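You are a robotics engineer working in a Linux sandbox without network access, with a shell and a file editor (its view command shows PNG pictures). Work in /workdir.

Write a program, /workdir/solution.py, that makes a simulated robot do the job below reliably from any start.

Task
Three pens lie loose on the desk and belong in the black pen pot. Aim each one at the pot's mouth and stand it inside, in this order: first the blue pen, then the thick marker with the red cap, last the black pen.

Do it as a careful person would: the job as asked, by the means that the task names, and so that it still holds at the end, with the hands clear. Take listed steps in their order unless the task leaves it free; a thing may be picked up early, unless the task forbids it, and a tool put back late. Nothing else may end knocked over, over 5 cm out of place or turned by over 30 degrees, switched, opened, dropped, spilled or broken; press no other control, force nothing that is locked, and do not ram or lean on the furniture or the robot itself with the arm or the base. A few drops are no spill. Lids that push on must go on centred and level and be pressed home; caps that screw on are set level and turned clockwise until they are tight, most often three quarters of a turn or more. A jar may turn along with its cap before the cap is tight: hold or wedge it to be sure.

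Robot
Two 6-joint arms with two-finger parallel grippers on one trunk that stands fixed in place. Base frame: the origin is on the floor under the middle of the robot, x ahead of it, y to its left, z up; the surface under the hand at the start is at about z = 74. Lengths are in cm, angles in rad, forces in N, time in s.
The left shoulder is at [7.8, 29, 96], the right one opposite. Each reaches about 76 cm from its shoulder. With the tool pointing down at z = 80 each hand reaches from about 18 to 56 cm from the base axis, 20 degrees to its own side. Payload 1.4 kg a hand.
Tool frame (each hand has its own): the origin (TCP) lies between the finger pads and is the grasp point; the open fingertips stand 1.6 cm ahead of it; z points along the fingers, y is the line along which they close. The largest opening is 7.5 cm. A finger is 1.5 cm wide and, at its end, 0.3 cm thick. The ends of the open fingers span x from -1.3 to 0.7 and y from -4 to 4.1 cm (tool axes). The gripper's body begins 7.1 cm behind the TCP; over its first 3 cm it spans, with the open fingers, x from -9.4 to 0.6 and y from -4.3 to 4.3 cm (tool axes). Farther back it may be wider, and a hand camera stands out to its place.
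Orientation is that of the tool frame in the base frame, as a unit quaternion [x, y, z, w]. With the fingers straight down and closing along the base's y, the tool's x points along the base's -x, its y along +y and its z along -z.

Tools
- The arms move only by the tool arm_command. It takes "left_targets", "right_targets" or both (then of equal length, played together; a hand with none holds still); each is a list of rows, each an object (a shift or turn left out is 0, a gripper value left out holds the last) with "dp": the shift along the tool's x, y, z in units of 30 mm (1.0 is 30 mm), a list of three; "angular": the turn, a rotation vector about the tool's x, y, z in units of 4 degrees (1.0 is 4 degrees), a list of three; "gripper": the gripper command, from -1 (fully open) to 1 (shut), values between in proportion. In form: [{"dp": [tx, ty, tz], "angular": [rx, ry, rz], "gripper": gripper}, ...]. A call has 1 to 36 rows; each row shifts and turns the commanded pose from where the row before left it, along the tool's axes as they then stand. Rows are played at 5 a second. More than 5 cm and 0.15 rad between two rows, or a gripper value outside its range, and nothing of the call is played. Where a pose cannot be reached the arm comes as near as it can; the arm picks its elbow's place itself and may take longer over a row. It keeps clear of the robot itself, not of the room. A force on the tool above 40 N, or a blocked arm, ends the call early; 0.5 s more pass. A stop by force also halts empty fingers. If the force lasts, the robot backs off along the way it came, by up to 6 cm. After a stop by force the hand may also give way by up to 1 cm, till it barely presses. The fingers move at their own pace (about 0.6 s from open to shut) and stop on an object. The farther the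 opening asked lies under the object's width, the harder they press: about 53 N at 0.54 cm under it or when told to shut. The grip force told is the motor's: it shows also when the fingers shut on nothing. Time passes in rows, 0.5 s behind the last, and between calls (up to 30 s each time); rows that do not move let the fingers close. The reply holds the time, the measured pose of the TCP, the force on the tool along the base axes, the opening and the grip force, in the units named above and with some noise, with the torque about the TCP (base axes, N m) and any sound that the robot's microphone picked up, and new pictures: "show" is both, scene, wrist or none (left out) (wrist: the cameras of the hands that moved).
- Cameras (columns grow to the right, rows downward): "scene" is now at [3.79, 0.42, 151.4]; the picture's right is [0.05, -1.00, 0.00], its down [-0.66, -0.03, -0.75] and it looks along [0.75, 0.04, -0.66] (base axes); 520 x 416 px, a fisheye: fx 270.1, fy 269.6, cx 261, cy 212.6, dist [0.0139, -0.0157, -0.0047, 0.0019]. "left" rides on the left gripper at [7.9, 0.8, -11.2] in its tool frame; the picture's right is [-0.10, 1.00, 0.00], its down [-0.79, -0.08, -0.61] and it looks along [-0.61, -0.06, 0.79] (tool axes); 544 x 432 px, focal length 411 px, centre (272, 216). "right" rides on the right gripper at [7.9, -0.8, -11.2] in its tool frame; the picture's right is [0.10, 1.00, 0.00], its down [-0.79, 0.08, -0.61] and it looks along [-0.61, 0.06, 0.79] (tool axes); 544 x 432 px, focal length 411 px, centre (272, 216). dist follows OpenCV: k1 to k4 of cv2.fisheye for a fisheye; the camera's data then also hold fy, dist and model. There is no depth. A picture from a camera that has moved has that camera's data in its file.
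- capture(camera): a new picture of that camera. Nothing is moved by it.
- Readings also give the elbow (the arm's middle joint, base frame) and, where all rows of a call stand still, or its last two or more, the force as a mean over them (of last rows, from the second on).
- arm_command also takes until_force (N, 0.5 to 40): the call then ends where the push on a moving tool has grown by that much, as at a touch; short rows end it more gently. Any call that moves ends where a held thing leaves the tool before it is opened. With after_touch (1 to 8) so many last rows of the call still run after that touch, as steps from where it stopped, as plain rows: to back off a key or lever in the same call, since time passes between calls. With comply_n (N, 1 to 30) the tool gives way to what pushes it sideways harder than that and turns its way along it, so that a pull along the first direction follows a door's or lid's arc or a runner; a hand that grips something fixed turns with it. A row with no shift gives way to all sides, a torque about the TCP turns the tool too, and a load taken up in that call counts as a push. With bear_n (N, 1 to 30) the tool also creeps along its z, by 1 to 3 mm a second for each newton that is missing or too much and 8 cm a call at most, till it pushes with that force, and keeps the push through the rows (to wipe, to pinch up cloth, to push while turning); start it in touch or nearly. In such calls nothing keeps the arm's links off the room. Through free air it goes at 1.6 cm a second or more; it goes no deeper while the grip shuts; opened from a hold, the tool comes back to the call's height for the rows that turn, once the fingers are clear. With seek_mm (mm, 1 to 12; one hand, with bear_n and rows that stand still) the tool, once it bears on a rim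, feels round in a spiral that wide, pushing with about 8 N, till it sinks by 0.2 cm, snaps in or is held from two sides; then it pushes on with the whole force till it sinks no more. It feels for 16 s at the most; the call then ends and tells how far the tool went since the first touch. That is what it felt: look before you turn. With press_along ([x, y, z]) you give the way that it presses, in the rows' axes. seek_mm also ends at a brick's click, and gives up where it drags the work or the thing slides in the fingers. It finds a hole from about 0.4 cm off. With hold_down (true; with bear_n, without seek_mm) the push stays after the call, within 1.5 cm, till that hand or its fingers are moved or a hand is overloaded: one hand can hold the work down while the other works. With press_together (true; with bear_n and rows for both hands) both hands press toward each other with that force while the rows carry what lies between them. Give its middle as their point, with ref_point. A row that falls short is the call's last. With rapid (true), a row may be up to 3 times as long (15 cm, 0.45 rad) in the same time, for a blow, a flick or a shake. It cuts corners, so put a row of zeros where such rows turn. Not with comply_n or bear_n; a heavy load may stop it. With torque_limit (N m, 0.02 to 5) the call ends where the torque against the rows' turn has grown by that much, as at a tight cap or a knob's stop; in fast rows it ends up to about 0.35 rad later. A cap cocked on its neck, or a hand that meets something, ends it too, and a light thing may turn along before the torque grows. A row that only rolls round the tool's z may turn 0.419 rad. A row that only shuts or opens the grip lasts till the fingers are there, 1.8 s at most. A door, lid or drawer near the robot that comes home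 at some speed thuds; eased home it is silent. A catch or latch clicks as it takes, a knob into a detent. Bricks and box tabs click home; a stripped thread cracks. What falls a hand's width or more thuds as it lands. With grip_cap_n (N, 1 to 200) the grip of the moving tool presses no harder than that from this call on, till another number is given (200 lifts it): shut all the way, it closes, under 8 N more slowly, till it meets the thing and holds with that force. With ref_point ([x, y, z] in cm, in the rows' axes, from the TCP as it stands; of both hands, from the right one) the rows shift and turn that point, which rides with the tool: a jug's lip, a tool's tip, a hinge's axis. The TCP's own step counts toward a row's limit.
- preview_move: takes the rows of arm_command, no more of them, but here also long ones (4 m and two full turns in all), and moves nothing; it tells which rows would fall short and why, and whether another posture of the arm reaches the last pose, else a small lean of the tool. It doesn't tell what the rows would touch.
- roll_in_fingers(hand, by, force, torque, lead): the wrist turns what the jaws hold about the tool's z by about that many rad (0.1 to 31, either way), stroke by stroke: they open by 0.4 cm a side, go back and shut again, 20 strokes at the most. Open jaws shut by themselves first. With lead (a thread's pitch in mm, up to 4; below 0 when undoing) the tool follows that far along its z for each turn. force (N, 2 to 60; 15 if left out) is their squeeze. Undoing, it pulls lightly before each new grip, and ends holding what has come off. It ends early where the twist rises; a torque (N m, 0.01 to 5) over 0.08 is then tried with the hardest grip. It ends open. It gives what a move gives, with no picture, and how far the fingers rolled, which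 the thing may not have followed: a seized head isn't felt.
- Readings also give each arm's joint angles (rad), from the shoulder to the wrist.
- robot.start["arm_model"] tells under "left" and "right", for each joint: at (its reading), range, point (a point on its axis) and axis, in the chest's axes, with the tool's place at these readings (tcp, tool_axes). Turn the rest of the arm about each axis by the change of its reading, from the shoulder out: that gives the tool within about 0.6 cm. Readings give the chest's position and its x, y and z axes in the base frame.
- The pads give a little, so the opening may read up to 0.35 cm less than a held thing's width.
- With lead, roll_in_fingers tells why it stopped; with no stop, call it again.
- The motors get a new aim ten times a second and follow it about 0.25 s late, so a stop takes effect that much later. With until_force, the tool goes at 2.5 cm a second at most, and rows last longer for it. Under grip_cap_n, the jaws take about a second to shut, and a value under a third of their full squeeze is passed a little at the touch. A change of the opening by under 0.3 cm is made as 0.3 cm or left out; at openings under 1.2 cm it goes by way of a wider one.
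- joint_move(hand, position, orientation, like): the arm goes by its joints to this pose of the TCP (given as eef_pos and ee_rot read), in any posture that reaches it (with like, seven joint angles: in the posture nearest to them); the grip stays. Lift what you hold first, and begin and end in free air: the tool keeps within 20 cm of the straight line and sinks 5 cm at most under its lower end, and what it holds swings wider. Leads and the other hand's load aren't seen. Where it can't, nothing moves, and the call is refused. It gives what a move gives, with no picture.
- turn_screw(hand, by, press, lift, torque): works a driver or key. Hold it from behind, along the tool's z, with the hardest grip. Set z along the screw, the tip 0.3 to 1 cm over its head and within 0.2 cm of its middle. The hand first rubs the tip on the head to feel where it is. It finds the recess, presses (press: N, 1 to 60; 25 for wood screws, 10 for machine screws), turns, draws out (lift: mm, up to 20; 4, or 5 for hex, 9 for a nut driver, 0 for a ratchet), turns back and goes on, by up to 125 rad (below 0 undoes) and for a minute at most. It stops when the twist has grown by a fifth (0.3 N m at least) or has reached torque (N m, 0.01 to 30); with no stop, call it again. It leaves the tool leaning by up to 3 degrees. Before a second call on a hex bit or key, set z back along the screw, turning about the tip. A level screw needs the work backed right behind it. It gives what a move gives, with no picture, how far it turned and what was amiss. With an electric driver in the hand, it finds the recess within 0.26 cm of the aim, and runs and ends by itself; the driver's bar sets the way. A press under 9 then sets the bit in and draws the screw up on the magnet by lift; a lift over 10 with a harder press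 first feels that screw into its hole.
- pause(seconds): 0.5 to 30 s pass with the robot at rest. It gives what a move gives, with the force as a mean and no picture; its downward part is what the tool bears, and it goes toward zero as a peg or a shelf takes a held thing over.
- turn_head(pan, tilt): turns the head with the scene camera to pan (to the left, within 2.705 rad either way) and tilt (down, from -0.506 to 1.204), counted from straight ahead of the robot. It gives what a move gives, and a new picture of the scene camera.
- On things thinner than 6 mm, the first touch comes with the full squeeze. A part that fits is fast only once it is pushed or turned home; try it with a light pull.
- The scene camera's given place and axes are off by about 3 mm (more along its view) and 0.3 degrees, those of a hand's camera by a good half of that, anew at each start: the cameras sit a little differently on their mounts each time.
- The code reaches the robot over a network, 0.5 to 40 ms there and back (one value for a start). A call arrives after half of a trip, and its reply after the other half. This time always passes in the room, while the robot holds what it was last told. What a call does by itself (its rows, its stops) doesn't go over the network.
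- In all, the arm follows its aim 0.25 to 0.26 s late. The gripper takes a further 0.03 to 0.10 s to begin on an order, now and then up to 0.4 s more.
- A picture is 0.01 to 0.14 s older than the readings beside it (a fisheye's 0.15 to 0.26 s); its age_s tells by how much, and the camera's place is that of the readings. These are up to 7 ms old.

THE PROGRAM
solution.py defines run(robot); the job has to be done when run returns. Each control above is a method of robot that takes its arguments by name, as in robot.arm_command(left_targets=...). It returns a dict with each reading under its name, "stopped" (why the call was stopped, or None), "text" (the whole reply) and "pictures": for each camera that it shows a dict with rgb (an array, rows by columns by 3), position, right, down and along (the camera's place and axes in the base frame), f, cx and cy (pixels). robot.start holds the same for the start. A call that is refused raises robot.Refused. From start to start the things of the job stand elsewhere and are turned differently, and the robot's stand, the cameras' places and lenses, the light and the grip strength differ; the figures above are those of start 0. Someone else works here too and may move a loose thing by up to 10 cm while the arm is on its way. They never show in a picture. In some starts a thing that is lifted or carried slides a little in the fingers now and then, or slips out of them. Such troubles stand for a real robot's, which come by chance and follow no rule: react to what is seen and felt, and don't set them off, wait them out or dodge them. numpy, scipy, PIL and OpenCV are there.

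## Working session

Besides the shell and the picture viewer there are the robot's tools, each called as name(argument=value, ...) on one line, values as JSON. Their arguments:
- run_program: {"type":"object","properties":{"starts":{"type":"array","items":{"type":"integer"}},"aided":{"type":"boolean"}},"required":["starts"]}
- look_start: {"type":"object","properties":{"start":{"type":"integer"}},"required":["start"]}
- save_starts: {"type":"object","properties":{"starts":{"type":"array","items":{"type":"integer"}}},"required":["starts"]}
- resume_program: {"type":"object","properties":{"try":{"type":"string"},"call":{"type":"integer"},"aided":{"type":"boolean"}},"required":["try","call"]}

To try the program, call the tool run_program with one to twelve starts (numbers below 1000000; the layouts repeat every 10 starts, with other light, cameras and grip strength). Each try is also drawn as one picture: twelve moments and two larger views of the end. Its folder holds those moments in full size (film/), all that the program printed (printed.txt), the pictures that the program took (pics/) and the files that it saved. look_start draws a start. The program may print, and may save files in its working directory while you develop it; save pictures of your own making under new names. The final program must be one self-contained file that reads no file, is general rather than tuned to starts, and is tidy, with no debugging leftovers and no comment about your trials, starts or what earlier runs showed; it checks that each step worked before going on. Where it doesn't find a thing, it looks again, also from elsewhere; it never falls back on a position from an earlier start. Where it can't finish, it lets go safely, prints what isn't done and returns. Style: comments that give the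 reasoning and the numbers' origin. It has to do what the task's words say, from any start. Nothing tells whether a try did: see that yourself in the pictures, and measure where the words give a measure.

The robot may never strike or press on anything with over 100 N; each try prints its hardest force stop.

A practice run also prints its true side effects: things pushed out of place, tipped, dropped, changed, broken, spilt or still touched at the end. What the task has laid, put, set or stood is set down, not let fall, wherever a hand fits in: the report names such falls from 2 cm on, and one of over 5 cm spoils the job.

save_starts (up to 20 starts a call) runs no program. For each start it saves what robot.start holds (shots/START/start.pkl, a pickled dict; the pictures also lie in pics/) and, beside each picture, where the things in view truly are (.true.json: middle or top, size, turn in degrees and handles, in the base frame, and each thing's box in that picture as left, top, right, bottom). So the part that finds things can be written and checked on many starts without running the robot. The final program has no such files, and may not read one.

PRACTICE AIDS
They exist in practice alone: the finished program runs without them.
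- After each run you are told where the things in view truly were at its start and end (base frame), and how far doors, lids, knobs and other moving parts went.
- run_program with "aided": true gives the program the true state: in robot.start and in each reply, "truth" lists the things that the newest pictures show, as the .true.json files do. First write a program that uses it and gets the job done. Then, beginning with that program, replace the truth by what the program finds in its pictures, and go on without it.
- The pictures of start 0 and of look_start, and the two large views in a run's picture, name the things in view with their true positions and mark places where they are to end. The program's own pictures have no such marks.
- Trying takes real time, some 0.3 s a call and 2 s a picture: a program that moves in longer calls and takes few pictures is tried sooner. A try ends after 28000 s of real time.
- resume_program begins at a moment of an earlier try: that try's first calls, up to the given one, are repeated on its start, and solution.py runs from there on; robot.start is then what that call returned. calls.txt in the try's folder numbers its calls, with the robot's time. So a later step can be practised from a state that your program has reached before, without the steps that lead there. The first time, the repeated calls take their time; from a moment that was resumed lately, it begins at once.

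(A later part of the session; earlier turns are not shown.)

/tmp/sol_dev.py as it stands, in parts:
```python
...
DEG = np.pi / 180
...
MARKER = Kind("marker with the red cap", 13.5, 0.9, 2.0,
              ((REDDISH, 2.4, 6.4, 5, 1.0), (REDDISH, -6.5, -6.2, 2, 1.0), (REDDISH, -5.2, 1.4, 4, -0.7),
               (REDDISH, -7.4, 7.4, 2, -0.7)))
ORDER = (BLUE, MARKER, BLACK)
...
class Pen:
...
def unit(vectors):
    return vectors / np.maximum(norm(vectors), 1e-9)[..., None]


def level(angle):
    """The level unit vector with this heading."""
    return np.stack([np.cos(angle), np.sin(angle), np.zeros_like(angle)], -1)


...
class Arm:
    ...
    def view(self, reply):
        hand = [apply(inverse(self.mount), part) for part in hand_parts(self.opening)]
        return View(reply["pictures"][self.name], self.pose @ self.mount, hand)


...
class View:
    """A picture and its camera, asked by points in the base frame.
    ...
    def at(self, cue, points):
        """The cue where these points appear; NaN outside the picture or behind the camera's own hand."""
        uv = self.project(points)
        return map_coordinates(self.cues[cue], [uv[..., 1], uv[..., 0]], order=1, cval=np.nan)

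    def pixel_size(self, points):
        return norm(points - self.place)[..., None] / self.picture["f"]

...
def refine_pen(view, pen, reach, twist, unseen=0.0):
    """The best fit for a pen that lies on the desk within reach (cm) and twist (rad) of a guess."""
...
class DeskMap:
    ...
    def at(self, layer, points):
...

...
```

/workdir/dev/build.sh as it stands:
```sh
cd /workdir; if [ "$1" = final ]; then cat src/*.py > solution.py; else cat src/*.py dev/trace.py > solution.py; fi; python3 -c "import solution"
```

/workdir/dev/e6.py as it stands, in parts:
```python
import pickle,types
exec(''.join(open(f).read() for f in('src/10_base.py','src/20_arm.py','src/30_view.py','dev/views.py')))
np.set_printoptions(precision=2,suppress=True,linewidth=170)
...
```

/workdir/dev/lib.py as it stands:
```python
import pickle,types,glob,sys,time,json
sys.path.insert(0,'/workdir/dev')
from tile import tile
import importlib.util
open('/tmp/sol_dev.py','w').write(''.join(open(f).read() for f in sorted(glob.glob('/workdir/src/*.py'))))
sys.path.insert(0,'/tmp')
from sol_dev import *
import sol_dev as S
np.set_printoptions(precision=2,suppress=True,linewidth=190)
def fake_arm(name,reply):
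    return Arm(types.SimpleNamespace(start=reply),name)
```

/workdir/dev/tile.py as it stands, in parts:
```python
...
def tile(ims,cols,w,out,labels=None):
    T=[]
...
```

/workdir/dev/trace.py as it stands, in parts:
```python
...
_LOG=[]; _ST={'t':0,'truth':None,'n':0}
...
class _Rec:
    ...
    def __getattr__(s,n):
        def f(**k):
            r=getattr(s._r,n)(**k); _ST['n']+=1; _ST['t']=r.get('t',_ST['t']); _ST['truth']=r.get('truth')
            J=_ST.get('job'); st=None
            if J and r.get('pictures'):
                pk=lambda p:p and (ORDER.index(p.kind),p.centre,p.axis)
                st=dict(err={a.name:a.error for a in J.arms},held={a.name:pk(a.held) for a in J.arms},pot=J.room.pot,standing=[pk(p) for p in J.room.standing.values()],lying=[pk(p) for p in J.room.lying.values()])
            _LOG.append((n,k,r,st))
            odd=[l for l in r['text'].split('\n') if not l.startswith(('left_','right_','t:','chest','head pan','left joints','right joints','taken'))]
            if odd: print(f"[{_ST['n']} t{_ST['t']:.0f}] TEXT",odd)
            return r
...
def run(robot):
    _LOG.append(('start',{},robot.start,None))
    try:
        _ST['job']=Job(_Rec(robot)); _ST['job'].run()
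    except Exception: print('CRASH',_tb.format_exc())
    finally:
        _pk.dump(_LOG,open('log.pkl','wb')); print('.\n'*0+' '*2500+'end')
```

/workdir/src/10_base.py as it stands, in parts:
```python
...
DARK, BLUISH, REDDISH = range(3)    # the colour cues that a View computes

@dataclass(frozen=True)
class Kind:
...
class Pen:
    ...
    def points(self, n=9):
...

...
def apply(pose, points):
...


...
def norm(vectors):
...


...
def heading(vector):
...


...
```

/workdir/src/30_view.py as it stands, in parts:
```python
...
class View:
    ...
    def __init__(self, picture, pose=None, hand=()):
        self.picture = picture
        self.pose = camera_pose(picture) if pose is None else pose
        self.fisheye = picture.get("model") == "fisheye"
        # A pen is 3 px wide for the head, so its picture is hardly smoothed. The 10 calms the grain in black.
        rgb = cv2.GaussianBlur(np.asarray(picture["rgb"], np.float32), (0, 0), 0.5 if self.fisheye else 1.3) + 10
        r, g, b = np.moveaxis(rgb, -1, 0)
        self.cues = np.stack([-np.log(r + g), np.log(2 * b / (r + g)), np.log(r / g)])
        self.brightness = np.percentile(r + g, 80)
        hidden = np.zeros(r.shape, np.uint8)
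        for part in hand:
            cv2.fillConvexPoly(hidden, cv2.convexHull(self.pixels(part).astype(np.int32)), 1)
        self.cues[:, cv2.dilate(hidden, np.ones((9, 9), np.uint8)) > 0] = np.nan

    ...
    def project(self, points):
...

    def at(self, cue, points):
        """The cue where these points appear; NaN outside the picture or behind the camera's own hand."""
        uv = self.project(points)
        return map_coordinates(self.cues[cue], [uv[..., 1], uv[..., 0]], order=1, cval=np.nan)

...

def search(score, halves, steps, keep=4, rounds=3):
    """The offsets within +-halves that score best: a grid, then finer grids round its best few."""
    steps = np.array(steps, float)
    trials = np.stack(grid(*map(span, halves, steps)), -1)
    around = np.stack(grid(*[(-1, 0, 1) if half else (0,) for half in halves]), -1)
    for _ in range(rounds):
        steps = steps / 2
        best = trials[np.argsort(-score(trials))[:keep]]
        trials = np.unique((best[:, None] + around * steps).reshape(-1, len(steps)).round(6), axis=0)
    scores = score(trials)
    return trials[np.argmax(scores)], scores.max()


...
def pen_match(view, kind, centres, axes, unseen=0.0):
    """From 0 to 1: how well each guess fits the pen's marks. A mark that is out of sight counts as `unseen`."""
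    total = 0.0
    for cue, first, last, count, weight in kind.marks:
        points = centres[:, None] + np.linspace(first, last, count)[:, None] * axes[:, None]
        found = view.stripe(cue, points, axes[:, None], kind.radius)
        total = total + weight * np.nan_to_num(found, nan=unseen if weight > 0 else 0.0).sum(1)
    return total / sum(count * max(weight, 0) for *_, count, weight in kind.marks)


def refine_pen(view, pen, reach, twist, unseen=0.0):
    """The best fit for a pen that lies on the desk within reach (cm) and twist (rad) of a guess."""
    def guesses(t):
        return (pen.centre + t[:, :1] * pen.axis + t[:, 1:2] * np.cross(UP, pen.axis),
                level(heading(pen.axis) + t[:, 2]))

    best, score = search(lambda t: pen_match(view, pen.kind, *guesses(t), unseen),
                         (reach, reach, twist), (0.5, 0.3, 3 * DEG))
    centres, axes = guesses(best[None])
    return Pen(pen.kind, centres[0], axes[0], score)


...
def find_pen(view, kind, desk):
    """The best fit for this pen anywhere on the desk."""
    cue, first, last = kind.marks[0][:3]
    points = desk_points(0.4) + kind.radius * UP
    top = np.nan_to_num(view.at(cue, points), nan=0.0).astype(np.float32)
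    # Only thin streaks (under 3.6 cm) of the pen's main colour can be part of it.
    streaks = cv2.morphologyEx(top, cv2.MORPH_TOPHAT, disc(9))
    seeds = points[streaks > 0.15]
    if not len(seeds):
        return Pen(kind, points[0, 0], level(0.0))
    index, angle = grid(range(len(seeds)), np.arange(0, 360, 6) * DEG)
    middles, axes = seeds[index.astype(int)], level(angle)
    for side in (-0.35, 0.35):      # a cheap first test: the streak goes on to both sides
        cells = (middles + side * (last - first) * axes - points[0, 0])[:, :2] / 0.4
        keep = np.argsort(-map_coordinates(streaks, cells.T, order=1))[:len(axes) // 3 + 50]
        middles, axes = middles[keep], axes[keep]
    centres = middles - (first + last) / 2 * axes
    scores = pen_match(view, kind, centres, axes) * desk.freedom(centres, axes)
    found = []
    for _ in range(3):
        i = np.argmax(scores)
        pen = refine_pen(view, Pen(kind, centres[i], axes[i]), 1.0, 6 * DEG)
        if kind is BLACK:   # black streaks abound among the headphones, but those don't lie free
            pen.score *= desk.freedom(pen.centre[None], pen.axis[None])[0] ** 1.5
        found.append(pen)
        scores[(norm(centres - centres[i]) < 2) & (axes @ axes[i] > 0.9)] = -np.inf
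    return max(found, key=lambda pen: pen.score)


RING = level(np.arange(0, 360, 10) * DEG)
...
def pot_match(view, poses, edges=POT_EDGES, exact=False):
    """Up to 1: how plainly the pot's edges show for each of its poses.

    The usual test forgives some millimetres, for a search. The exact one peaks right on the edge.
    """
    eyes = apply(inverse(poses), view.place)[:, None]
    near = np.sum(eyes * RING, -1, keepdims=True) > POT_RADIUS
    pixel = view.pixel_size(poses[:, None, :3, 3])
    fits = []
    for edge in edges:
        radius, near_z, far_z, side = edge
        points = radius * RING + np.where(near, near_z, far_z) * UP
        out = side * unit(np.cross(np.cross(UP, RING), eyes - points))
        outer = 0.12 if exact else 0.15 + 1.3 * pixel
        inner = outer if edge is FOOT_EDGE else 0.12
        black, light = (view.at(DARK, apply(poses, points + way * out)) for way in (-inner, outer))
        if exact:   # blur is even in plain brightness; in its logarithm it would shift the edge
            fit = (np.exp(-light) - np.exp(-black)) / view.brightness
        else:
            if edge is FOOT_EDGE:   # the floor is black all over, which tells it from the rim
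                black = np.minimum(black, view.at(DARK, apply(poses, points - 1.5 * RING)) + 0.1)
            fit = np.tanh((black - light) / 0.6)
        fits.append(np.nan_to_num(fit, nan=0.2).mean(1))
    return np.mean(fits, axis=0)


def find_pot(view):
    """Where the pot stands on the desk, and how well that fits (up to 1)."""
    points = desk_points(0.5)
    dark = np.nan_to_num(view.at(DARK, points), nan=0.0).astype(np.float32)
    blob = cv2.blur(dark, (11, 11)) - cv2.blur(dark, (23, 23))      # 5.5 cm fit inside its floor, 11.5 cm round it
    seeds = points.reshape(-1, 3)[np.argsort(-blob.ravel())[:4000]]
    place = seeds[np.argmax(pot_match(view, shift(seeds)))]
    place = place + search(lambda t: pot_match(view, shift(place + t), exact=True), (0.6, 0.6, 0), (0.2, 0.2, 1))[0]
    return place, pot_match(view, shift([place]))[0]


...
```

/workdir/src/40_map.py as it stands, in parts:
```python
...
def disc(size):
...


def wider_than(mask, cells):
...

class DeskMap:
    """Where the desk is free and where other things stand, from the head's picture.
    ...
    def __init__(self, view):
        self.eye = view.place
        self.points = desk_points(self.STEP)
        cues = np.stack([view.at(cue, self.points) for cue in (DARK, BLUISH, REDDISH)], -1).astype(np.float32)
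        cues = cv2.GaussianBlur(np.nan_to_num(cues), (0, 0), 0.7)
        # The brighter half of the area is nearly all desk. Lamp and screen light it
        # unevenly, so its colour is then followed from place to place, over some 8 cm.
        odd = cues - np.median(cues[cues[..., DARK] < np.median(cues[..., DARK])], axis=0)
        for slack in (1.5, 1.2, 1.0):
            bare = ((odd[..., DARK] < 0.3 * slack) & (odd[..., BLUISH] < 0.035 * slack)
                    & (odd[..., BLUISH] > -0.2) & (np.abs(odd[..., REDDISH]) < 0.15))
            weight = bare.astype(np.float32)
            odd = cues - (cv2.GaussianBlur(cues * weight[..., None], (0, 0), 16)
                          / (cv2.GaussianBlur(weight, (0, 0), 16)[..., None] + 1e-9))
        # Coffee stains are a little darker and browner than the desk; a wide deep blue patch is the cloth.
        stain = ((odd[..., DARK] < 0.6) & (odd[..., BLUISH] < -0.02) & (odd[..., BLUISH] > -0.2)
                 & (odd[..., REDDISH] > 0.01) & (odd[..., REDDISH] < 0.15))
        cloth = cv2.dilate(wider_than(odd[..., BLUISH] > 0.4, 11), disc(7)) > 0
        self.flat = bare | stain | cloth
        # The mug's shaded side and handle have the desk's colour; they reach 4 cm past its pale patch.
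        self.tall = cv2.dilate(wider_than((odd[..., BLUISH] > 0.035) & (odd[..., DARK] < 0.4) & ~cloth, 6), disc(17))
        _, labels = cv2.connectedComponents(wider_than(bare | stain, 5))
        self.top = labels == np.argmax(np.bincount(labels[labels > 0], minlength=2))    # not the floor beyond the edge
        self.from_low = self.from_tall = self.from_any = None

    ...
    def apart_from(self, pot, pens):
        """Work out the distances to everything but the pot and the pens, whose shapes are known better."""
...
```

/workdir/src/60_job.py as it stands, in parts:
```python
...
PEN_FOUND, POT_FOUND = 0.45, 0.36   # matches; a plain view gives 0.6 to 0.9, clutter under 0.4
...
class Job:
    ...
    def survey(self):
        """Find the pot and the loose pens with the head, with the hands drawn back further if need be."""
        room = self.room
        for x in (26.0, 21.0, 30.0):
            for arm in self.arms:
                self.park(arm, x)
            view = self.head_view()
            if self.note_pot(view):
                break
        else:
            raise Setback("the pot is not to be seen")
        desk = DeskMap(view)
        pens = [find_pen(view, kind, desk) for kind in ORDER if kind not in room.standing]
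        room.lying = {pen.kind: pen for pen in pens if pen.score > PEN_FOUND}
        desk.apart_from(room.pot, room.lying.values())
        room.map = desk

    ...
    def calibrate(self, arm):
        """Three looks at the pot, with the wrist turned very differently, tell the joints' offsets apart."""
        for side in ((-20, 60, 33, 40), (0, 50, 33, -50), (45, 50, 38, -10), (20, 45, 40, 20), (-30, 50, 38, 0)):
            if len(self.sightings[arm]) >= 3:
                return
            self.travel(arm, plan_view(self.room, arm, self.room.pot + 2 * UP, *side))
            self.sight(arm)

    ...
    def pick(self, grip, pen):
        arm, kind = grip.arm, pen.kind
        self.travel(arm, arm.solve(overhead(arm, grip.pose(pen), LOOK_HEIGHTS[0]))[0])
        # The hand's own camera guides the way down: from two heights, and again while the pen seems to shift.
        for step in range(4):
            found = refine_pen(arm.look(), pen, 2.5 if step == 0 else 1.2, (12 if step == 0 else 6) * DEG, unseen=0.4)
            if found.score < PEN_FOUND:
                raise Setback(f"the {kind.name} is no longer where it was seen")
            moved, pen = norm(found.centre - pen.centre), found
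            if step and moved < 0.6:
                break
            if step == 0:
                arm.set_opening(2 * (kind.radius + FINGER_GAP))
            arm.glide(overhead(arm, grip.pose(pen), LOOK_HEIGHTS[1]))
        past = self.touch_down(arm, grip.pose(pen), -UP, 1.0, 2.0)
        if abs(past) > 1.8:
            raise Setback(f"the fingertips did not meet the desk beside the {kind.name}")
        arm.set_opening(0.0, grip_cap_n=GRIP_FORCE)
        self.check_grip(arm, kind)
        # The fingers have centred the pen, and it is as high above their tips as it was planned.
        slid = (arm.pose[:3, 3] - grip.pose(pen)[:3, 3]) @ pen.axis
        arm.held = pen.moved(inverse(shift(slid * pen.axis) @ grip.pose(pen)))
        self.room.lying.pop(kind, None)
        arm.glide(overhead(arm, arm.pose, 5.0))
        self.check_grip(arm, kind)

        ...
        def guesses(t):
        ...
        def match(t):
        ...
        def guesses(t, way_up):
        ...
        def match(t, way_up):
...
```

View /workdir/dev/t.png

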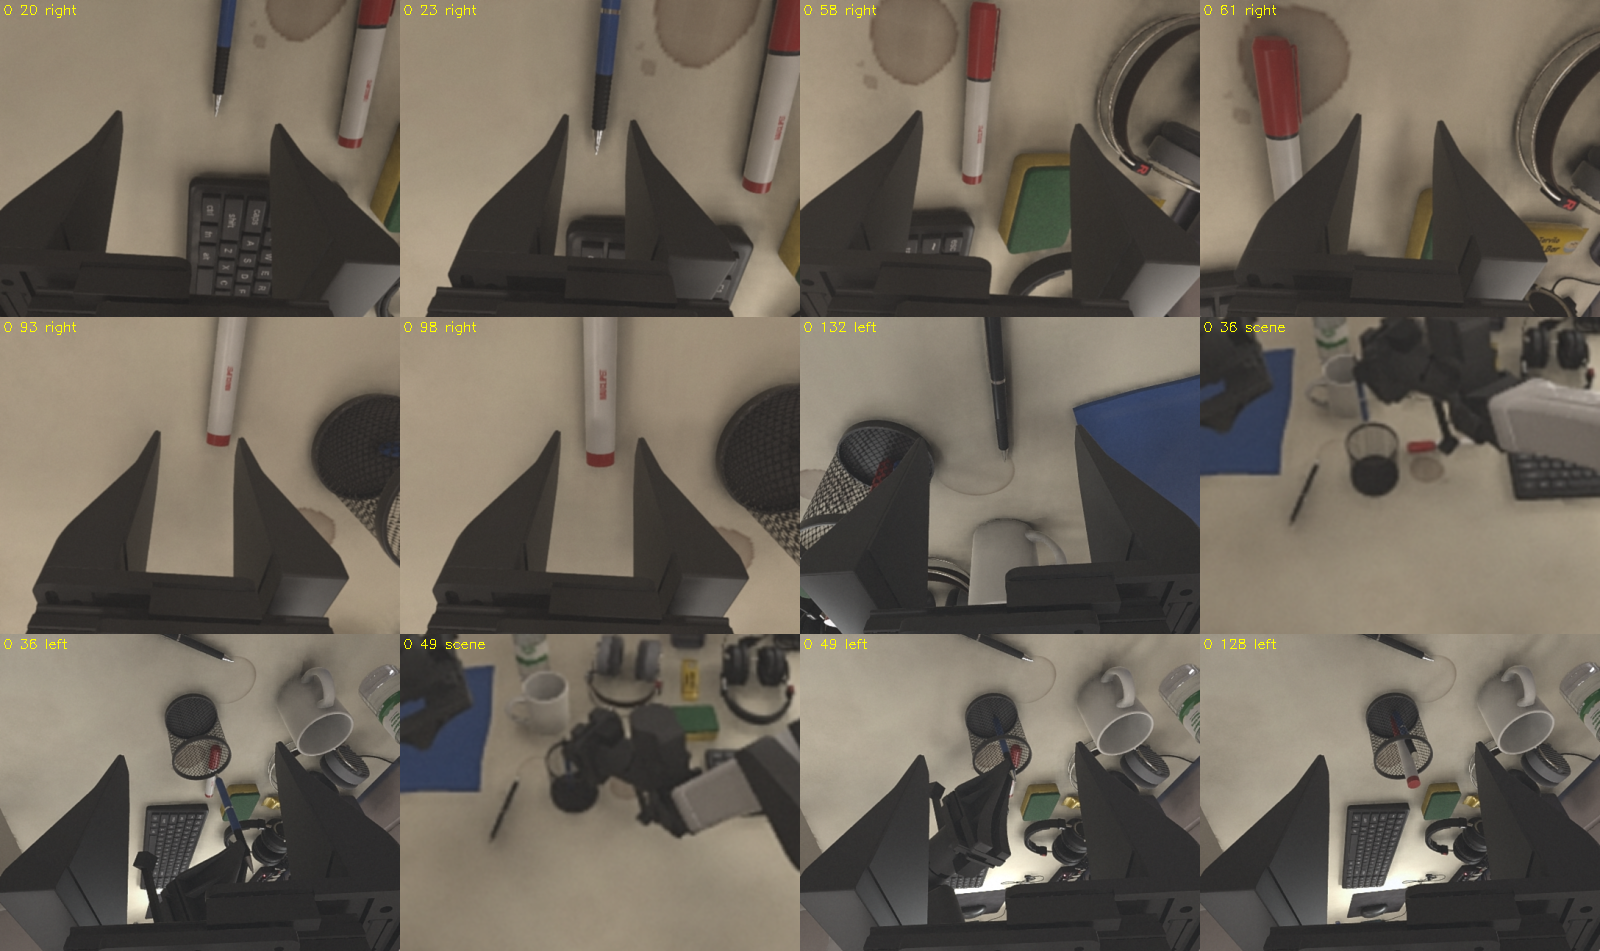

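```bash
cd /workdir && cat > dev/e17.py <<'E'
from lib import *
def prof(v,pen,ss):
    P=pen.centre+ss[:,None]*pen.axis; r=pen.kind.radius
    across=unit(np.cross(pen.axis,P-v.place)); px=v.pixel_size(P)
    i,o=np.maximum(.7*r-px,0)*across,(1.2*r+2*px)*across
    A=lambda Q:np.stack([v.at(c,Q) for c in range(3)],-1)
    c=(A(P+i)+A(P-i))/2-np.stack([A(P+o),A(P-o)])
    dim=np.exp(-np.maximum(c[...,:1],0))
    lin=np.concatenate([1-dim,dim*(np.exp(c[...,1:])-1)],-1).min(0)
    return lin
D={}
ss=np.arange(-7.5,7.6,.75)
for s in range(20,30):
    L=pickle.load(open(f'runs/004_start{s}/log.pkl','rb')); truth=L[1][2]['truth']; G=pickle.load(open(f'runs/004_start{s}/gt.pkl','rb'))
    T=[t for t in truth if t['name'] in('pen','marker pen')]
    pens=[Pen(k,np.array(t['centre'])-(0 if k is MARKER else .45)*level(t['yaw']*DEG),level(t['yaw']*DEG)) for k,t in zip(ORDER,T)]
    v=View(L[1][2]['pictures']['scene'])
    for p in pens: D.setdefault(('head',p.kind.name[:5]),[]).append(prof(v,refine_pen(v,p,1,3*DEG),ss))
    for (t,h,r),(C,e,sd) in zip([l for l in L if l[0]=='cal'],G):
        v=fake_arm(h,r).view(r); v.pose=C
        for p in pens: D.setdefault(('hand',p.kind.name[:5]),[]).append(prof(v,p,ss))
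print(' '*22,ss)
for k,a in sorted(D.items()):
    a=np.array(a)
    for c in range(3):
        if k[1]!='marke' and c==2: continue
        for q in(15,85): print(k,'DBR'[c],q,np.nanpercentile(a[...,c],q,axis=0))
E
python3 dev/e17.py | sed 's/ 0\./ ./g; s/-0\./-./g'
```

```text
                       [-7.5  -6.75 -6.   -5.25 -4.5  -3.75 -3.   -2.25 -1.5  -.75  .    .75  1.5   2.25  3.    3.75  4.5   5.25  6.    6.75  7.5 ]
('hand', 'black') D 15 [0.   .   .02 .27 .14 .14 .13 .15 .16 .02 .37 .39 .41 .44 .41 .4  .37 .32 .   .   .  ]
('hand', 'black') D 85 [0.   .06 .23 .47 .46 .47 .47 .47 .44 .45 .49 .49 .5  .5  .51 .51 .51 .5  .18 .14 .06]
('hand', 'black') B 15 [-.03 -.03 -.02  .01  .01  .02  .02  .02  .01  .02  .03  .03  .03  .03  .03  .03  .03  .03  .01  .01  .  ]
('hand', 'black') B 85 [0.   .01 .03 .05 .05 .05 .05 .05 .05 .04 .05 .05 .05 .05 .04 .05 .05 .05 .05 .04 .02]
('hand', 'blue ') D 15 [0.   .   .   .11 .12 .14 .13 .16 .16 .08 .12 .26 .26 .24 .37 .39 .39 .38 .01 .   .  ]
('hand', 'blue ') D 85 [0.   .05 .18 .39 .39 .39 .37 .37 .35 .31 .35 .37 .35 .42 .48 .49 .48 .5  .35 .14 .05]
('hand', 'blue ') B 15 [-.07 -.04  .01  .16  .17  .17  .17  .18  .19  .16  .19  .23  .23  .12  .04  .03  .03  .03  .01  .   -.  ]
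('hand', 'blue ') B 85 [-.    .01  .1   .29  .31  .31  .32  .32  .35  .28  .36  .34  .32  .29  .11  .04  .04  .04  .04  .04  .01]
('hand', 'marke') D 15 [0. . . . . . . . . . . . . . . . . . . . .]
('hand', 'marke') D 85 [0.04 .21 .01 .   .   .   .   .   .   .   .   .   .   .08 .09 .1  .06 .12 .18 .21 .  ]
('hand', 'marke') B 15 [-.05 -.14 -.17  .02  .02  .01  .02  .01  .01  .03  .03  .02 -.02 -.15 -.24 -.25 -.25 -.25 -.22 -.15 -.05]
('hand', 'marke') B 85 [ .   -.02  .04  .07  .07  .07  .06  .05  .06  .07  .06  .06  .06  .04 -.09 -.1  -.13 -.15 -.14 -.08  .  ]
('hand', 'marke') R 15 [-.01  .05 -.01 -.04 -.05 -.05 -.03 -.02 -.02 -.03 -.03 -.03 -.03 -.    .21  .24  .27  .29  .29  .1  -.01]
('hand', 'marke') R 85 [ .03  .33  .36 -.01 -.01 -.01  .01  .03  .02 -.01 -.01 -.01  .02  .33  .59  .58  .57  .57  .54  .4   .05]
('head', 'black') D 15 [0.   .   .11 .42 .45 .42 .39 .42 .42 .26 .46 .47 .48 .47 .47 .46 .45 .42 .08 .   .  ]
('head', 'black') D 85 [0.   .06 .21 .48 .54 .53 .54 .56 .54 .46 .54 .55 .57 .54 .56 .54 .53 .52 .28 .15 .05]
('head', 'black') B 15 [-.01 -.   -.01 -.02 -.02 -.01 -.01 -.01 -.02 -.01 -.01 -.   -.01 -.01 -.02 -.01 -.01 -.02  .   -.01 -.  ]
('head', 'black') B 85 [0.   .01 .02 .   .   .   .   .01 .01 .02 .   .01 .01 .01 .01 .01 .01 .   .03 .05 .01]
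('head', 'blue ') D 15 [0.   .   .1  .33 .33 .35 .33 .35 .36 .31 .4  .41 .42 .45 .47 .46 .48 .44 .01 .   .  ]
('head', 'blue ') D 85 [0.01 .07 .2  .5  .45 .48 .49 .48 .47 .44 .49 .48 .49 .53 .57 .57 .56 .53 .29 .16 .04]
('head', 'blue ') B 15 [-.07 -.02  .04  .08  .1   .11  .1   .11  .11  .11  .12  .12  .11  .06  .   -.02 -.02 -.03  .   -.   -.  ]
('head', 'blue ') B 85 [0.   .01 .07 .15 .18 .18 .17 .17 .17 .16 .19 .19 .18 .1  .02 .01 .01 .   .05 .03 .01]
('head', 'marke') D 15 [0.   .06 .06 .   .   .   .   .   .   .   .   .   .   .01 .15 .17 .14 .15 .22 .12 .  ]
('head', 'marke') D 85 [0.11 .34 .17 .   .   .   .   .   .   .   .   .   .   .24 .27 .25 .25 .28 .35 .28 .03]
('head', 'marke') B 15 [-.03 -.08 -.05  .04  .05  .06  .04  .03  .04  .05  .04  .05  .05 -.09 -.16 -.16 -.16 -.15 -.15 -.1  -.03]
('head', 'marke') B 85 [-.   -.04 -.02  .06  .08  .07  .06  .06  .06  .07  .07  .07  .07  .01 -.09 -.13 -.14 -.14 -.12 -.07  .  ]
('head', 'marke') R 15 [ .    .11  .11 -.01 -.04 -.05 -.03 -.01 -.02 -.02 -.02 -.03 -.01  .08  .26  .34  .35  .35  .31  .16  .02]
('head', 'marke') R 85 [ .06  .17  .17  .02 -.02 -.02 -.01  .01  .   -.01 -.01 -.01  .01  .22  .36  .4   .41  .41  .37  .23  .08]
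```

```bash
cd /workdir && python3 - <<'E'
import re
s=open('src/10_base.py').read()
a=s.index('@dataclass(frozen=True)'); b=s.index('ORDER = ')
s=s[:a].rstrip('\n')+'''

# A paint is told by a cue: the contrast to its surroundings from which it counts, and how much more makes it plain.
# Black and blue plastic take 35 to 55 % off the desk's light; blue adds 0.1 to 0.3 of its cue where black adds
# 0.05 at most, white adds 0.02 to 0.08 of the same, and red 0.25 to 0.6 of its own.
INK, NAVY, WHITE, RED = (DARK, 0.06, 0.3), (BLUISH, 0.05, 0.08), (BLUISH, 0.005, 0.05), (REDDISH, 0.04, 0.2)


@dataclass(frozen=True)
class Kind:
    name: str
    length: float
    radius: float
    hold: float     # from an end to where a finger lies wholly on the barrel
    marks: tuple    # (paint, from, to, samples, weight) along the axis; below 0 the paint must be absent


# A ballpoint is a dark barrel of 11.5 cm between two chrome ends. The blue one is
# blue but for 3.3 cm of rubber grip. The marker is white with a red cap of 4.7 cm
# and a red plug of 0.8 cm. The marks past the ends tell a pen from a cable or an edge.
BARREL = ((INK, -5.5, 5.5, 12, 1.0), (INK, -7.6, -6.2, 2, -0.8), (INK, 6.2, 7.6, 2, -0.8))
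BLUE = Kind("blue pen", 14.2, 0.5, 2.7, BARREL + ((NAVY, -5.4, 2.1, 8, 2.0), (NAVY, 3.0, 5.0, 2, -1.0)))
BLACK = Kind("black pen", 14.2, 0.5, 2.7, BARREL + ((NAVY, -4.5, 4.5, 6, -2.0),))
MARKER = Kind("marker with the red cap", 13.5, 0.9, 2.0,
              ((RED, 2.4, 6.4, 5, 1.0), (RED, -6.5, -6.2, 2, 1.0), (WHITE, -5.3, 1.3, 6, 0.5),
               (RED, -5.2, 1.4, 2, -0.7), (RED, -7.4, 7.4, 2, -0.7)))
'''+s[b:]
open('src/10_base.py','w').write(s)

s=open('src/30_view.py').read()
s=s.replace("np.log(r / g)])\n","np.log(r / g)], -1)\n").replace("self.cues[:, cv2.dilate","self.cues[cv2.dilate")
a=s.index("    def at(self"); b=s.index("def search(")
s=s[:a]+'''    def at(self, points):
        """The cues where these points appear; NaN outside the picture or behind the camera's own hand."""
        uv = self.project(points).astype(np.float32).reshape(-1, 2)
        table = np.resize(uv, (len(uv) // 500 + 1, 500, 2))     # remap takes no side of over 32767
        cues = cv2.remap(self.cues, table, None, cv2.INTER_LINEAR, borderValue=[np.nan] * 3)
        return cues.reshape(-1, 3)[:len(uv)].reshape(points.shape)

    def pixel_size(self, points):
        return norm(points - self.place)[..., None] / self.picture["f"]

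    def stripe(self, paint, points, along, radius):
        """From 0 to 1: how plainly a rod of this paint through each point stands out from both of its sides."""
        cue, floor, full = paint
        across = unit(np.cross(along, points - self.place))
        pixel = self.pixel_size(points)
        inner, outer = np.maximum(0.7 * radius - pixel, 0) * across, (1.2 * radius + 2 * pixel) * across
        cues = self.at(points + np.array([inner, -inner, outer, -outer]))
        step = cues[:2].mean(0) - cues[2:]
        # Taken as a share of the surroundings' light, the faint tint of a black thing counts for little.
        light = np.exp(-np.maximum(step[..., DARK], 0))
        contrast = 1 - light if cue == DARK else light * np.expm1(step[..., cue])
        return np.tanh(np.maximum(contrast.min(0) - floor, 0) / full)


'''+s[b:]
s=s.replace("for cue, first, last, count, weight in kind.marks","for paint, first, last, count, weight in kind.marks").replace("view.stripe(cue,","view.stripe(paint,")
s=s.replace("    cue, first, last = kind.marks[0][:3]","    (cue, _, _), first, last = kind.marks[0][:3]").replace("view.at(cue, points)","view.at(points)[..., cue]")
s=s.replace("view.at(DARK, apply(poses, points + way * out))","view.at(apply(poses, points + way * out))[..., DARK]").replace("view.at(DARK, apply(poses, points - 1.5 * RING))","view.at(apply(poses, points - 1.5 * RING))[..., DARK]").replace("view.at(DARK, points)","view.at(points)[..., DARK]")
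s=s.replace('''    best, score = search(lambda t: pen_match(view, pen.kind, *guesses(t), unseen),
                         (reach, reach, twist), (0.5, 0.3, 3 * DEG))''','''    def match(t):   # what the picture leaves open stays as it was guessed
        return pen_match(view, pen.kind, *guesses(t), unseen) - 0.01 * np.sum((t / [reach, reach, twist]) ** 2, 1)

    best, score = search(match, (reach, reach, twist), (0.5, 0.3, 3 * DEG))''')
open('src/30_view.py','w').write(s)
s=open('src/40_map.py').read()
s=s.replace('''        cues = np.stack([view.at(cue, self.points) for cue in (DARK, BLUISH, REDDISH)], -1).astype(np.float32)
        cues = cv2.GaussianBlur(np.nan_to_num(cues), (0, 0), 0.7)''','''        cues = cv2.GaussianBlur(np.nan_to_num(view.at(self.points)), (0, 0), 0.7)''')
open('src/40_map.py','w').write(s)
s=open('src/60_job.py').read()
s=s.replace("(0, 50, 33, -50), (45, 50, 38, -10)","(30, 55, 33, -50), (45, 40, 38, 10)")
open('src/60_job.py','w').write(s)
E
cat > dev/e18.py <<'E'
from lib import *
ims=[]
for s in range(20,30):
    L=pickle.load(open(f'runs/004_start{s}/log.pkl','rb')); P=L[1][2]['pictures']['scene']; v=View(P); pot=find_pot(v)[0]; m=DeskMap(v); t0=time.time()
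    ps=[find_pen(v,k,m) for k in ORDER]; dt=time.time()-t0; T=[t for t in L[1][2]['truth'] if t['name'] in('pen','marker pen')]; o=''
    for p,t in zip(ps,T):
        M=np.zeros(v.cues.shape[:2],np.uint8); uv=v.project(p.points(2)).astype(int); cv2.line(M,tuple(uv[0]),tuple(uv[1]),1,9)
        v2=View(dict(P,rgb=cv2.inpaint(P['rgb'],M,3,cv2.INPAINT_TELEA))); r=find_pen(v2,p.kind,DeskMap(v2))
        o+=' | %.2f err %.1f %+.0fdeg next %.2f at %s'%(p.score,norm(p.centre-t['centre']),(np.degrees(heading(p.axis))-t['yaw']+90)%180-90,r.score,r.centre[:2].round())
    print(s,o,'%.1fs'%dt)
    m.apart_from(pot,ps); uv=v.project(m.points).astype(np.float32); im=cv2.remap(P['rgb'][...,::-1].copy(),uv,None,cv2.INTER_LINEAR); im=cv2.resize(im,None,fx=2,fy=2)
    for lay,col in((m.from_any,(0,255,0)),(m.from_low,(0,255,255)),(m.from_tall,(0,0,255))):
        cs,_=cv2.findContours(cv2.resize((lay==0).astype(np.uint8),None,fx=2,fy=2,interpolation=0),cv2.RETR_LIST,cv2.CHAIN_APPROX_NONE); cv2.drawContours(im,cs,-1,col,1)
    ims.append(np.ascontiguousarray(im[::-1,::-1]))
tile(ims,4,440,'dev/t.png')
E
python3 dev/e18.py
```

```text
20  | 0.90 err 0.8 -0deg next 0.39 at [51. 17.] | 0.81 err 0.2 -1deg next 0.12 at [75. -9.] | 0.90 err 0.7 -3deg next 0.49 at [ 74. -25.] 2.2s
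21  | 0.62 err 0.9 +0deg next 0.35 at [59. 15.] | 0.73 err 0.9 +1deg next 0.10 at [ 89. -14.] | 0.76 err 1.0 +1deg next 0.51 at [ 81. -41.] 1.3s
22  | 0.82 err 1.0 -0deg next 0.35 at [51. 13.] | 0.73 err 0.7 +0deg next 0.08 at [ 76. -41.] | 0.81 err 0.1 -0deg next 0.46 at [ 74. -31.] 1.4s
23  | 0.79 err 0.8 -2deg next 0.37 at [47.  9.] | 0.74 err 0.3 -1deg next 0.14 at [ 75. -45.] | 0.86 err 0.6 -1deg next 0.48 at [ 75. -13.] 1.7s
24  | 0.68 err 0.7 -3deg next 0.36 at [56. 13.] | 0.73 err 0.7 -0deg next 0.12 at [ 89. -14.] | 0.83 err 0.4 -1deg next 0.50 at [ 81. -41.] 1.6s
25  | 0.84 err 0.5 +0deg next 0.36 at [50. 20.] | 0.83 err 0.4 -1deg next 0.11 at [72. -8.] | 0.79 err 0.8 +1deg next 0.48 at [ 70. -36.] 1.5s
26  | 0.85 err 0.5 +0deg next 0.40 at [49. 12.] | 0.79 err 0.8 -2deg next 0.12 at [ 83. -20.] | 0.90 err 1.2 -2deg next 0.53 at [ 76. -42.] 1.7s
27  | 0.77 err 1.0 -1deg next 0.36 at [44. 16.] | 0.75 err 1.0 -0deg next 0.08 at [ 72. -41.] | 0.85 err 1.2 -0deg next 0.48 at [ 71. -41.] 1.5s
28  | 0.63 err 0.4 -1deg next 0.35 at [47.  8.] | 0.67 err 0.1 -1deg next 0.09 at [ 75. -19.] | 0.83 err 0.4 -1deg next 0.46 at [ 75. -47.] 1.6s
29  | 0.79 err 0.8 +0deg next 0.37 at [47. 13.] | 0.77 err 0.5 -0deg next 0.09 at [ 76. -41.] | 0.87 err 0.6 +2deg next 0.42 at [74. -8.] 2.5s
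```

View /workdir/dev/t.png

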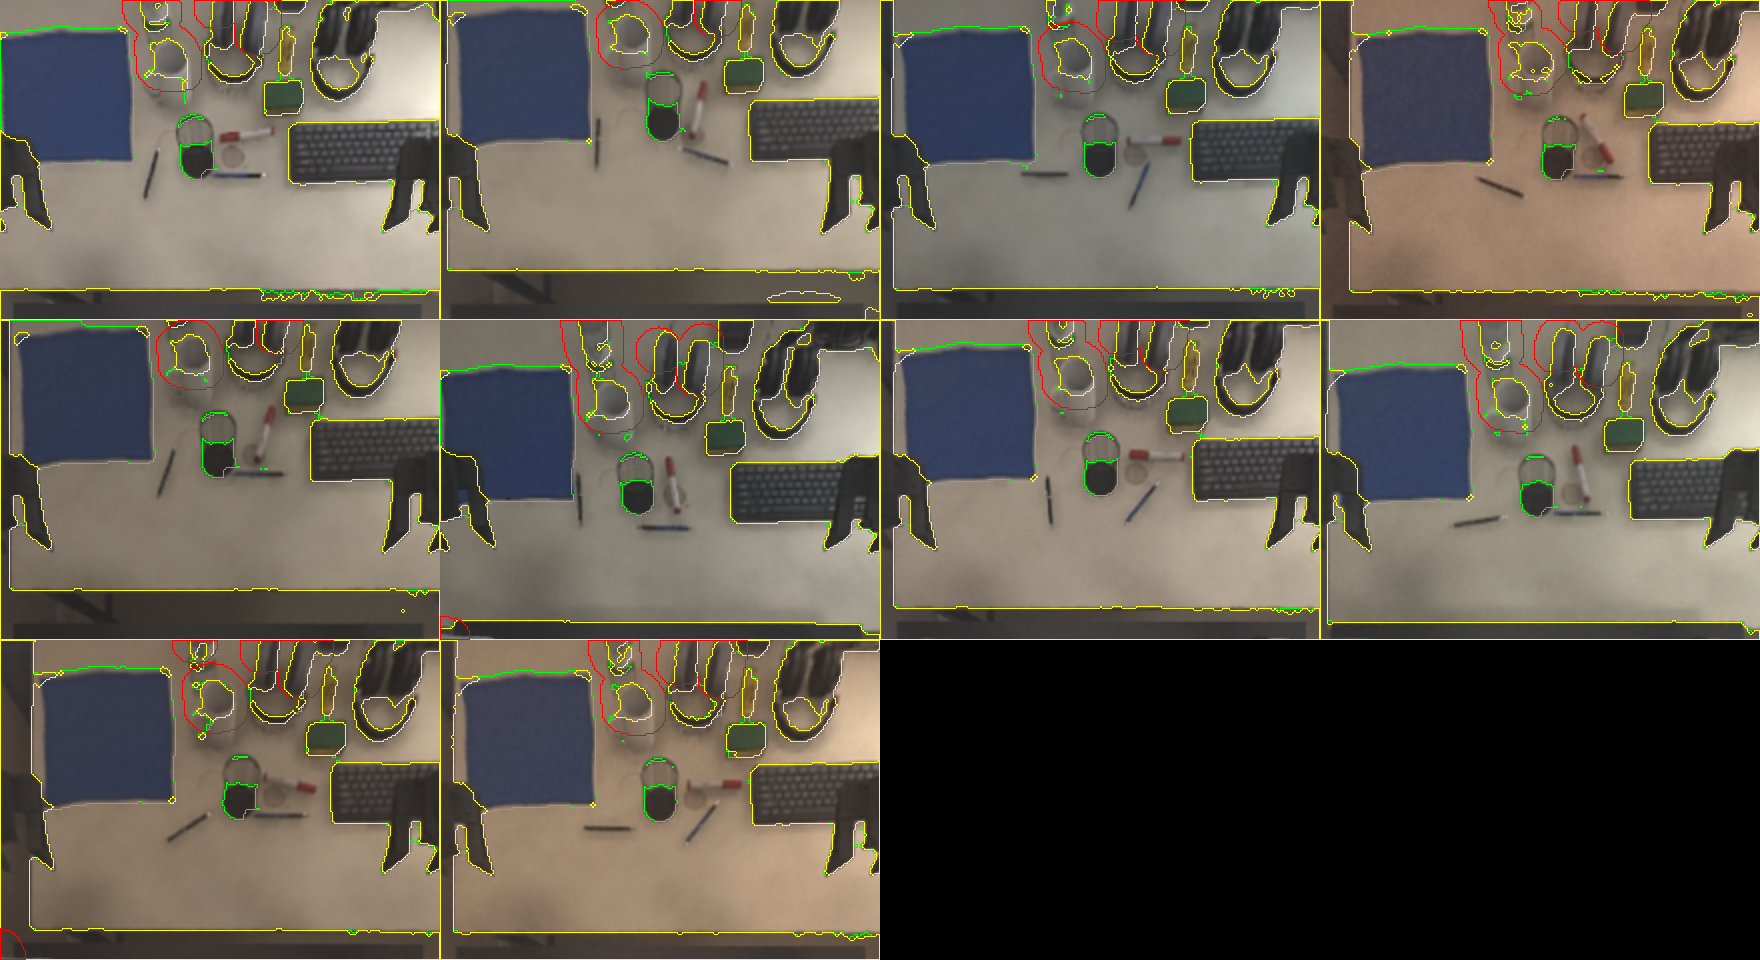

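```bash
cd /workdir && python3 - <<'E'
s=open('src/40_map.py').read()
s=s.replace('''        # The mug's shaded side and handle have the desk's colour; they reach 4 cm past its pale patch.
        self.tall = cv2.dilate(wider_than((odd[..., BLUISH] > 0.035) & (odd[..., DARK] < 0.4) & ~cloth, 6), disc(17))
''','''        # The mug's shaded side and handle have the desk's colour; they reach 4 cm past its pale patch.
        # That patch is high on the mug, which so stands some 4.5 cm nearer than it looks.
        pale = cv2.dilate(wider_than((odd[..., BLUISH] > 0.035) & (odd[..., DARK] < 0.4) & ~cloth, 6), disc(17))
        self.tall = cv2.dilate(pale, np.ones((10, 1), np.uint8), anchor=(0, 0))
''')
open('src/40_map.py','w').write(s)
s=open('src/10_base.py').read()
s=s.replace("    marks: tuple ","    found: float    # the match that it takes; clutter or another pen stays 0.07 or more below\n    marks: tuple ")
s=s.replace('"blue pen", 14.2, 0.5, 2.7,','"blue pen", 14.2, 0.5, 2.7, 0.48,').replace('"black pen", 14.2, 0.5, 2.7,','"black pen", 14.2, 0.5, 2.7, 0.6,').replace('13.5, 0.9, 2.0,','13.5, 0.9, 2.0, 0.35,')
open('src/10_base.py','w').write(s)
s=open('src/60_job.py').read()
s=s.replace("if pen.score > PEN_FOUND","if pen.score > pen.kind.found").replace("unseen=0.4","unseen=0.5")
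open('src/60_job.py','w').write(s)
s=open('dev/trace.py').read()
s=s.replace("            _LOG.append((n,k,r,st))\n","""            _LOG.append((n,k,r,st))
""").replace("print('.\\n'*0+' '*2500+'end')","print('\\n'*3000+'end')")
open('dev/trace.py','w').write(s)
E
sh dev/build.sh
```

```text
(no output)
```

run_program(starts=[1,2,3,4,5,6,7,8,9,10], aided=true)

```text
start 1: the program ran to its end; ended at 309 s after 204 calls; force stops 0; side effects: pens tipped; pens was pushed out of place; picture: runs/006_start1/film.png
truly, at the start (base frame, cm): pen middle [54.8, -12.4, 74.5], turned -108.0 degrees; pen pot middle [63.1, -1.5, 78.9], turned 92.0 degrees; marker pen middle [66.1, -10.2, 74.9], turned -13.0 degrees; pen middle [58.0, 14.8, 74.5], turned 177.0 degrees
truly, at the end (base frame, cm): pen middle [40.0, -19.1, 74.7], turned -64.0 degrees; pen pot middle [38.0, -16.6, 77.9], turned -155.0 degrees; marker pen middle [38.6, -19.0, 75.3], turned 117.0 degrees; pen middle [58.0, 14.8, 74.5], turned 177.0 degrees














































































































































































































































































































































































































































































































































































































































































































































































































































































































































































































































































































































































































































































































































































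

















































































































































































































































































































































































































































































































































































































































































































































































































































































































































































































































































































































































































end

start 2: the program ran to its end; ended at 263 s after 155 calls; force stops 0; side effects: none; picture: runs/006_start2/film.png
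truly, at the start (base frame, cm): pen middle [47.5, -9.6, 74.5], turned 157.0 degrees; pen pot middle [54.0, 0.0, 78.9], turned -90.0 degrees; marker pen middle [58.5, -13.5, 74.9], turned -90.0 degrees; pen middle [50.5, 13.5, 74.5], turned -90.0 degrees; keyboard middle [56.5, -45.0, 75.3], turned -88.0 degrees
truly, at the end (base frame, cm): pen middle [56.1, 1.7, 81.1], turned 56.0 degrees; pen pot middle [54.6, 0.3, 78.9], turned -91.0 degrees; marker pen middle [55.1, 0.2, 80.6], turned -177.0 degrees; pen middle [53.9, 1.3, 81.5], turned 105.0 degrees; keyboard middle [56.5, -45.0, 75.3], turned -88.0 degrees








































































































































































































































































































































































































































































































































































































































































































































































































































































































































































































































































































































































































































































































































































































































































































































































































































































































































































































































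























































































































































































































































































































































































































































































































































































































































































































































end

start 3: the program ran to its end; ended at 258 s after 150 calls; force stops 0; side effects: none; picture: runs/006_start3/film.png
truly, at the start (base frame, cm): pen middle [50.5, -15.5, 74.5], turned -90.0 degrees; pen pot middle [54.0, -5.0, 78.9], turned -90.0 degrees; marker pen middle [59.6, -14.7, 74.9], turned -148.0 degrees; pen middle [48.1, 9.3, 74.5], turned 69.0 degrees
truly, at the end (base frame, cm): pen pot middle [54.1, -4.8, 78.9], turned -94.0 degrees; marker pen middle [54.4, -4.4, 80.5], turned 59.0 degrees; pen middle [52.9, -6.4, 80.6], turned -56.0 degrees; keyboard middle [56.5, -50.0, 75.3], turned -88.0 degrees













































































































































































































































































































































































































































































































































































































































































































































































































































































































































































































































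


















































































































































































































































































































































































































































































































































































































































































































































































































































































































































































































































































































































































































































































































































































































































































































































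end

start 4: the program ran to its end; ended at 326 s after 193 calls; force stops 0; side effects: none; picture: runs/006_start4/film.png
truly, at the start (base frame, cm): pen middle [55.5, -10.5, 74.5], turned -90.0 degrees; pen pot middle [59.0, 0.0, 78.9], turned -90.0 degrees; marker pen middle [65.2, -11.6, 74.9], turned -16.0 degrees; pen middle [56.3, 12.6, 74.5], turned -19.0 degrees
truly, at the end (base frame, cm): pen pot middle [58.9, -0.1, 78.9], turned -89.0 degrees; marker pen middle [57.4, 1.4, 81.0], turned -87.0 degrees; pen middle [59.0, -0.9, 80.2], turned 44.0 degrees; keyboard middle [61.5, -45.0, 75.3], turned -88.0 degrees






































































































































































































































































































































































































































































































































































































































































































































































































































































































































































































































































































































































































































































































































































































































































































































































































































































































































































































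

























































































































































































































































































































































































































































































































































































































































































































































































end

start 5: the program ran to its end; ended at 288 s after 175 calls; force stops 0; side effects: none; picture: runs/006_start5/film.png
truly, at the start (base frame, cm): pen middle [42.4, -1.2, 74.5], turned 89.0 degrees; pen pot middle [49.8, 5.3, 78.9], turned 169.0 degrees; marker pen middle [52.7, -3.5, 74.9], turned 11.0 degrees; pen middle [49.1, 20.0, 74.5], turned -177.0 degrees; mug middle [65.0, 12.0, 78.7], turned 110.0 degrees
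truly, at the end (base frame, cm): pen middle [51.3, 7.1, 81.2], turned -134.0 degrees; pen pot middle [49.9, 5.3, 78.9], turned 169.0 degrees; marker pen middle [49.6, 3.9, 81.1], turned 69.0 degrees; pen middle [49.0, 5.6, 81.5], turned 116.0 degrees; keyboard middle [51.5, -40.0, 75.3], turned -88.0 degrees







































































































































































































































































































































































































































































































































































































































































































































































































































































































































































































































































































































































































































































































































































































































































































































































































































































































































































































































































































































































































































































































































































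
























































































































































































































































































































































































































end

start 6: the program ran to its end; ended at 274 s after 175 calls; force stops 0; side effects: none; picture: runs/006_start6/film.png
truly, at the start (base frame, cm): pen middle [48.2, -10.3, 74.5], turned -39.0 degrees; pen pot middle [54.0, 0.0, 78.9], turned -90.0 degrees; marker pen middle [59.6, -13.7, 74.9], turned 88.0 degrees; pen middle [48.2, 12.9, 74.5], turned -175.0 degrees; keyboard middle [56.5, -45.0, 75.3], turned -88.0 degrees
truly, at the end (base frame, cm): pen middle [57.1, 0.5, 81.3], turned 155.0 degrees; pen pot middle [54.6, 0.2, 78.9], turned -89.0 degrees; marker pen middle [54.3, 1.1, 80.5], turned -121.0 degrees; pen middle [55.9, 0.6, 80.4], turned 127.0 degrees; keyboard middle [56.5, -45.0, 75.3], turned -88.0 degrees






























































































































































































































































































































































































































































































































































































































































































































































































































































































































































































































































































































































































































































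

































































































































































































































































































































































































































































































































































































































































































































































































































































































































































































































































































































































































































































































































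end

start 7: the program ran to its end; ended at 159 s after 96 calls; force stops 0; side effects: pens was pushed out of place; picture: runs/006_start7/film.png
truly, at the start (base frame, cm): pen middle [45.5, -10.5, 74.5], turned -90.0 degrees; pen pot middle [49.0, 0.0, 78.9], turned -90.0 degrees; marker pen middle [55.1, -10.9, 74.9], turned 14.0 degrees; pen middle [43.5, 14.5, 74.5], turned -80.0 degrees; sponge middle [63.8, -21.0, 75.6]
truly, at the end (base frame, cm): pen middle [44.0, 5.5, 81.1], turned 52.0 degrees; pen pot middle [42.2, 4.2, 78.9], turned -106.0 degrees; marker pen middle [46.9, -3.3, 80.8], turned -49.0 degrees; pen middle [43.5, 14.5, 74.5], turned -80.0 degrees; mug middle [65.0, 7.0, 78.7], turned 110.0 degrees; sponge middle [63.8, -21.0, 75.6]; water bottle middle [78.0, 9.0, 84.6], turned -90.0 degrees; lid middle [78.0, 9.0, 95.0], turned -90.0 degrees; grey headphones middle [74.9, -9.2, 78.3], turned -102.0 degrees; keyboard middle [51.5, -45.0, 75.3], turned -88.0 degrees; microfibre cloth middle [65.1, 32.9, 74.3], its own corners [[47.4, 48.7, 74.3], [49.5, 16.4, 74.4], [81.7, 17.8, 74.3], [79.7, 50.0, 74.5]], 100% lying open; black headphones middle [73.4, -35.0, 78.3], turned -90.0 degrees












































































































































































































































































































































































































































































































































































































































































































































































































































































































































































































































































































































































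



















































































































































































































































































































































































































































































































































































































































































































































































































































































































































































































































































































































































































































































































































































































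end

start 8: the program ran to its end; ended at 286 s after 172 calls; force stops 0; side effects: none; picture: runs/006_start8/film.png
truly, at the start (base frame, cm): pen middle [50.5, -15.5, 74.5], turned -90.0 degrees; pen pot middle [54.0, -5.0, 78.9], turned -90.0 degrees; marker pen middle [58.3, -17.5, 74.9], turned -104.0 degrees; pen middle [47.6, 7.5, 74.5], turned -56.0 degrees
truly, at the end (base frame, cm): pen middle [56.2, -3.7, 81.2], turned 32.0 degrees; pen pot middle [54.2, -4.9, 78.9], turned -90.0 degrees; marker pen middle [54.1, -4.2, 80.6], turned 45.0 degrees; pen middle [56.6, -5.1, 81.1], turned -129.0 degrees; keyboard middle [56.5, -50.0, 75.3], turned -88.0 degrees















































































































































































































































































































































































































































































































































































































































































































































































































































































































































































































































































































































































































































































































































































































































































































































































































































































































































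
















































































































































































































































































































































































































































































































































































































































































































































































































































end

start 9: the program ran to its end; ended at 223 s after 120 calls; force stops 0; side effects: none; picture: runs/006_start9/film.png
truly, at the start (base frame, cm): pen middle [49.5, -10.6, 74.5], turned -38.0 degrees; pen pot middle [54.0, 0.0, 78.9], turned -90.0 degrees; marker pen middle [58.5, -13.5, 74.9], turned -90.0 degrees; pen middle [47.9, 12.7, 74.5], turned -92.0 degrees; keyboard middle [56.5, -45.0, 75.3], turned -88.0 degrees
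truly, at the end (base frame, cm): pen middle [54.5, 0.8, 80.2], turned -78.0 degrees; pen pot middle [54.5, 0.3, 78.9], turned -89.0 degrees; marker pen middle [53.3, -2.1, 81.2], turned 134.0 degrees; pen middle [55.5, -0.8, 80.5], turned 60.0 degrees; keyboard middle [56.5, -45.0, 75.3], turned -88.0 degrees






































































































































































































































































































































































































































































































































































































































































































































































































































































































































































































































































































































































































































































































































































































































































































































































































































































































































































































































































































































































































































































































































































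

























































































































































































































































































































































































































end

start 10: the program ran to its end; ended at 287 s after 162 calls; force stops 0; side effects: none; picture: runs/006_start10/film.png
truly, at the start (base frame, cm): pen middle [50.5, -5.5, 74.5], turned -90.0 degrees; pen pot middle [54.0, 5.0, 78.9], turned -90.0 degrees; marker pen middle [60.6, -7.2, 74.9], turned 99.0 degrees; pen middle [51.1, 16.4, 74.5], turned -15.0 degrees
truly, at the end (base frame, cm): pen middle [55.8, 3.4, 81.2], turned 135.0 degrees; pen pot middle [54.1, 5.0, 78.9], turned -90.0 degrees; marker pen middle [55.2, 5.9, 80.8], turned -161.0 degrees; pen middle [51.1, 16.4, 74.5], turned -15.0 degrees; keyboard middle [56.5, -40.0, 75.3], turned -88.0 degrees
























































































































































































































































































































































































































































































































































































































































































































































































































































































































































































































































































































































































































































































































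







































































































































































































































































































































































































































































































































































































































































































































































































































































































































































































































































































































































































































































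end
```

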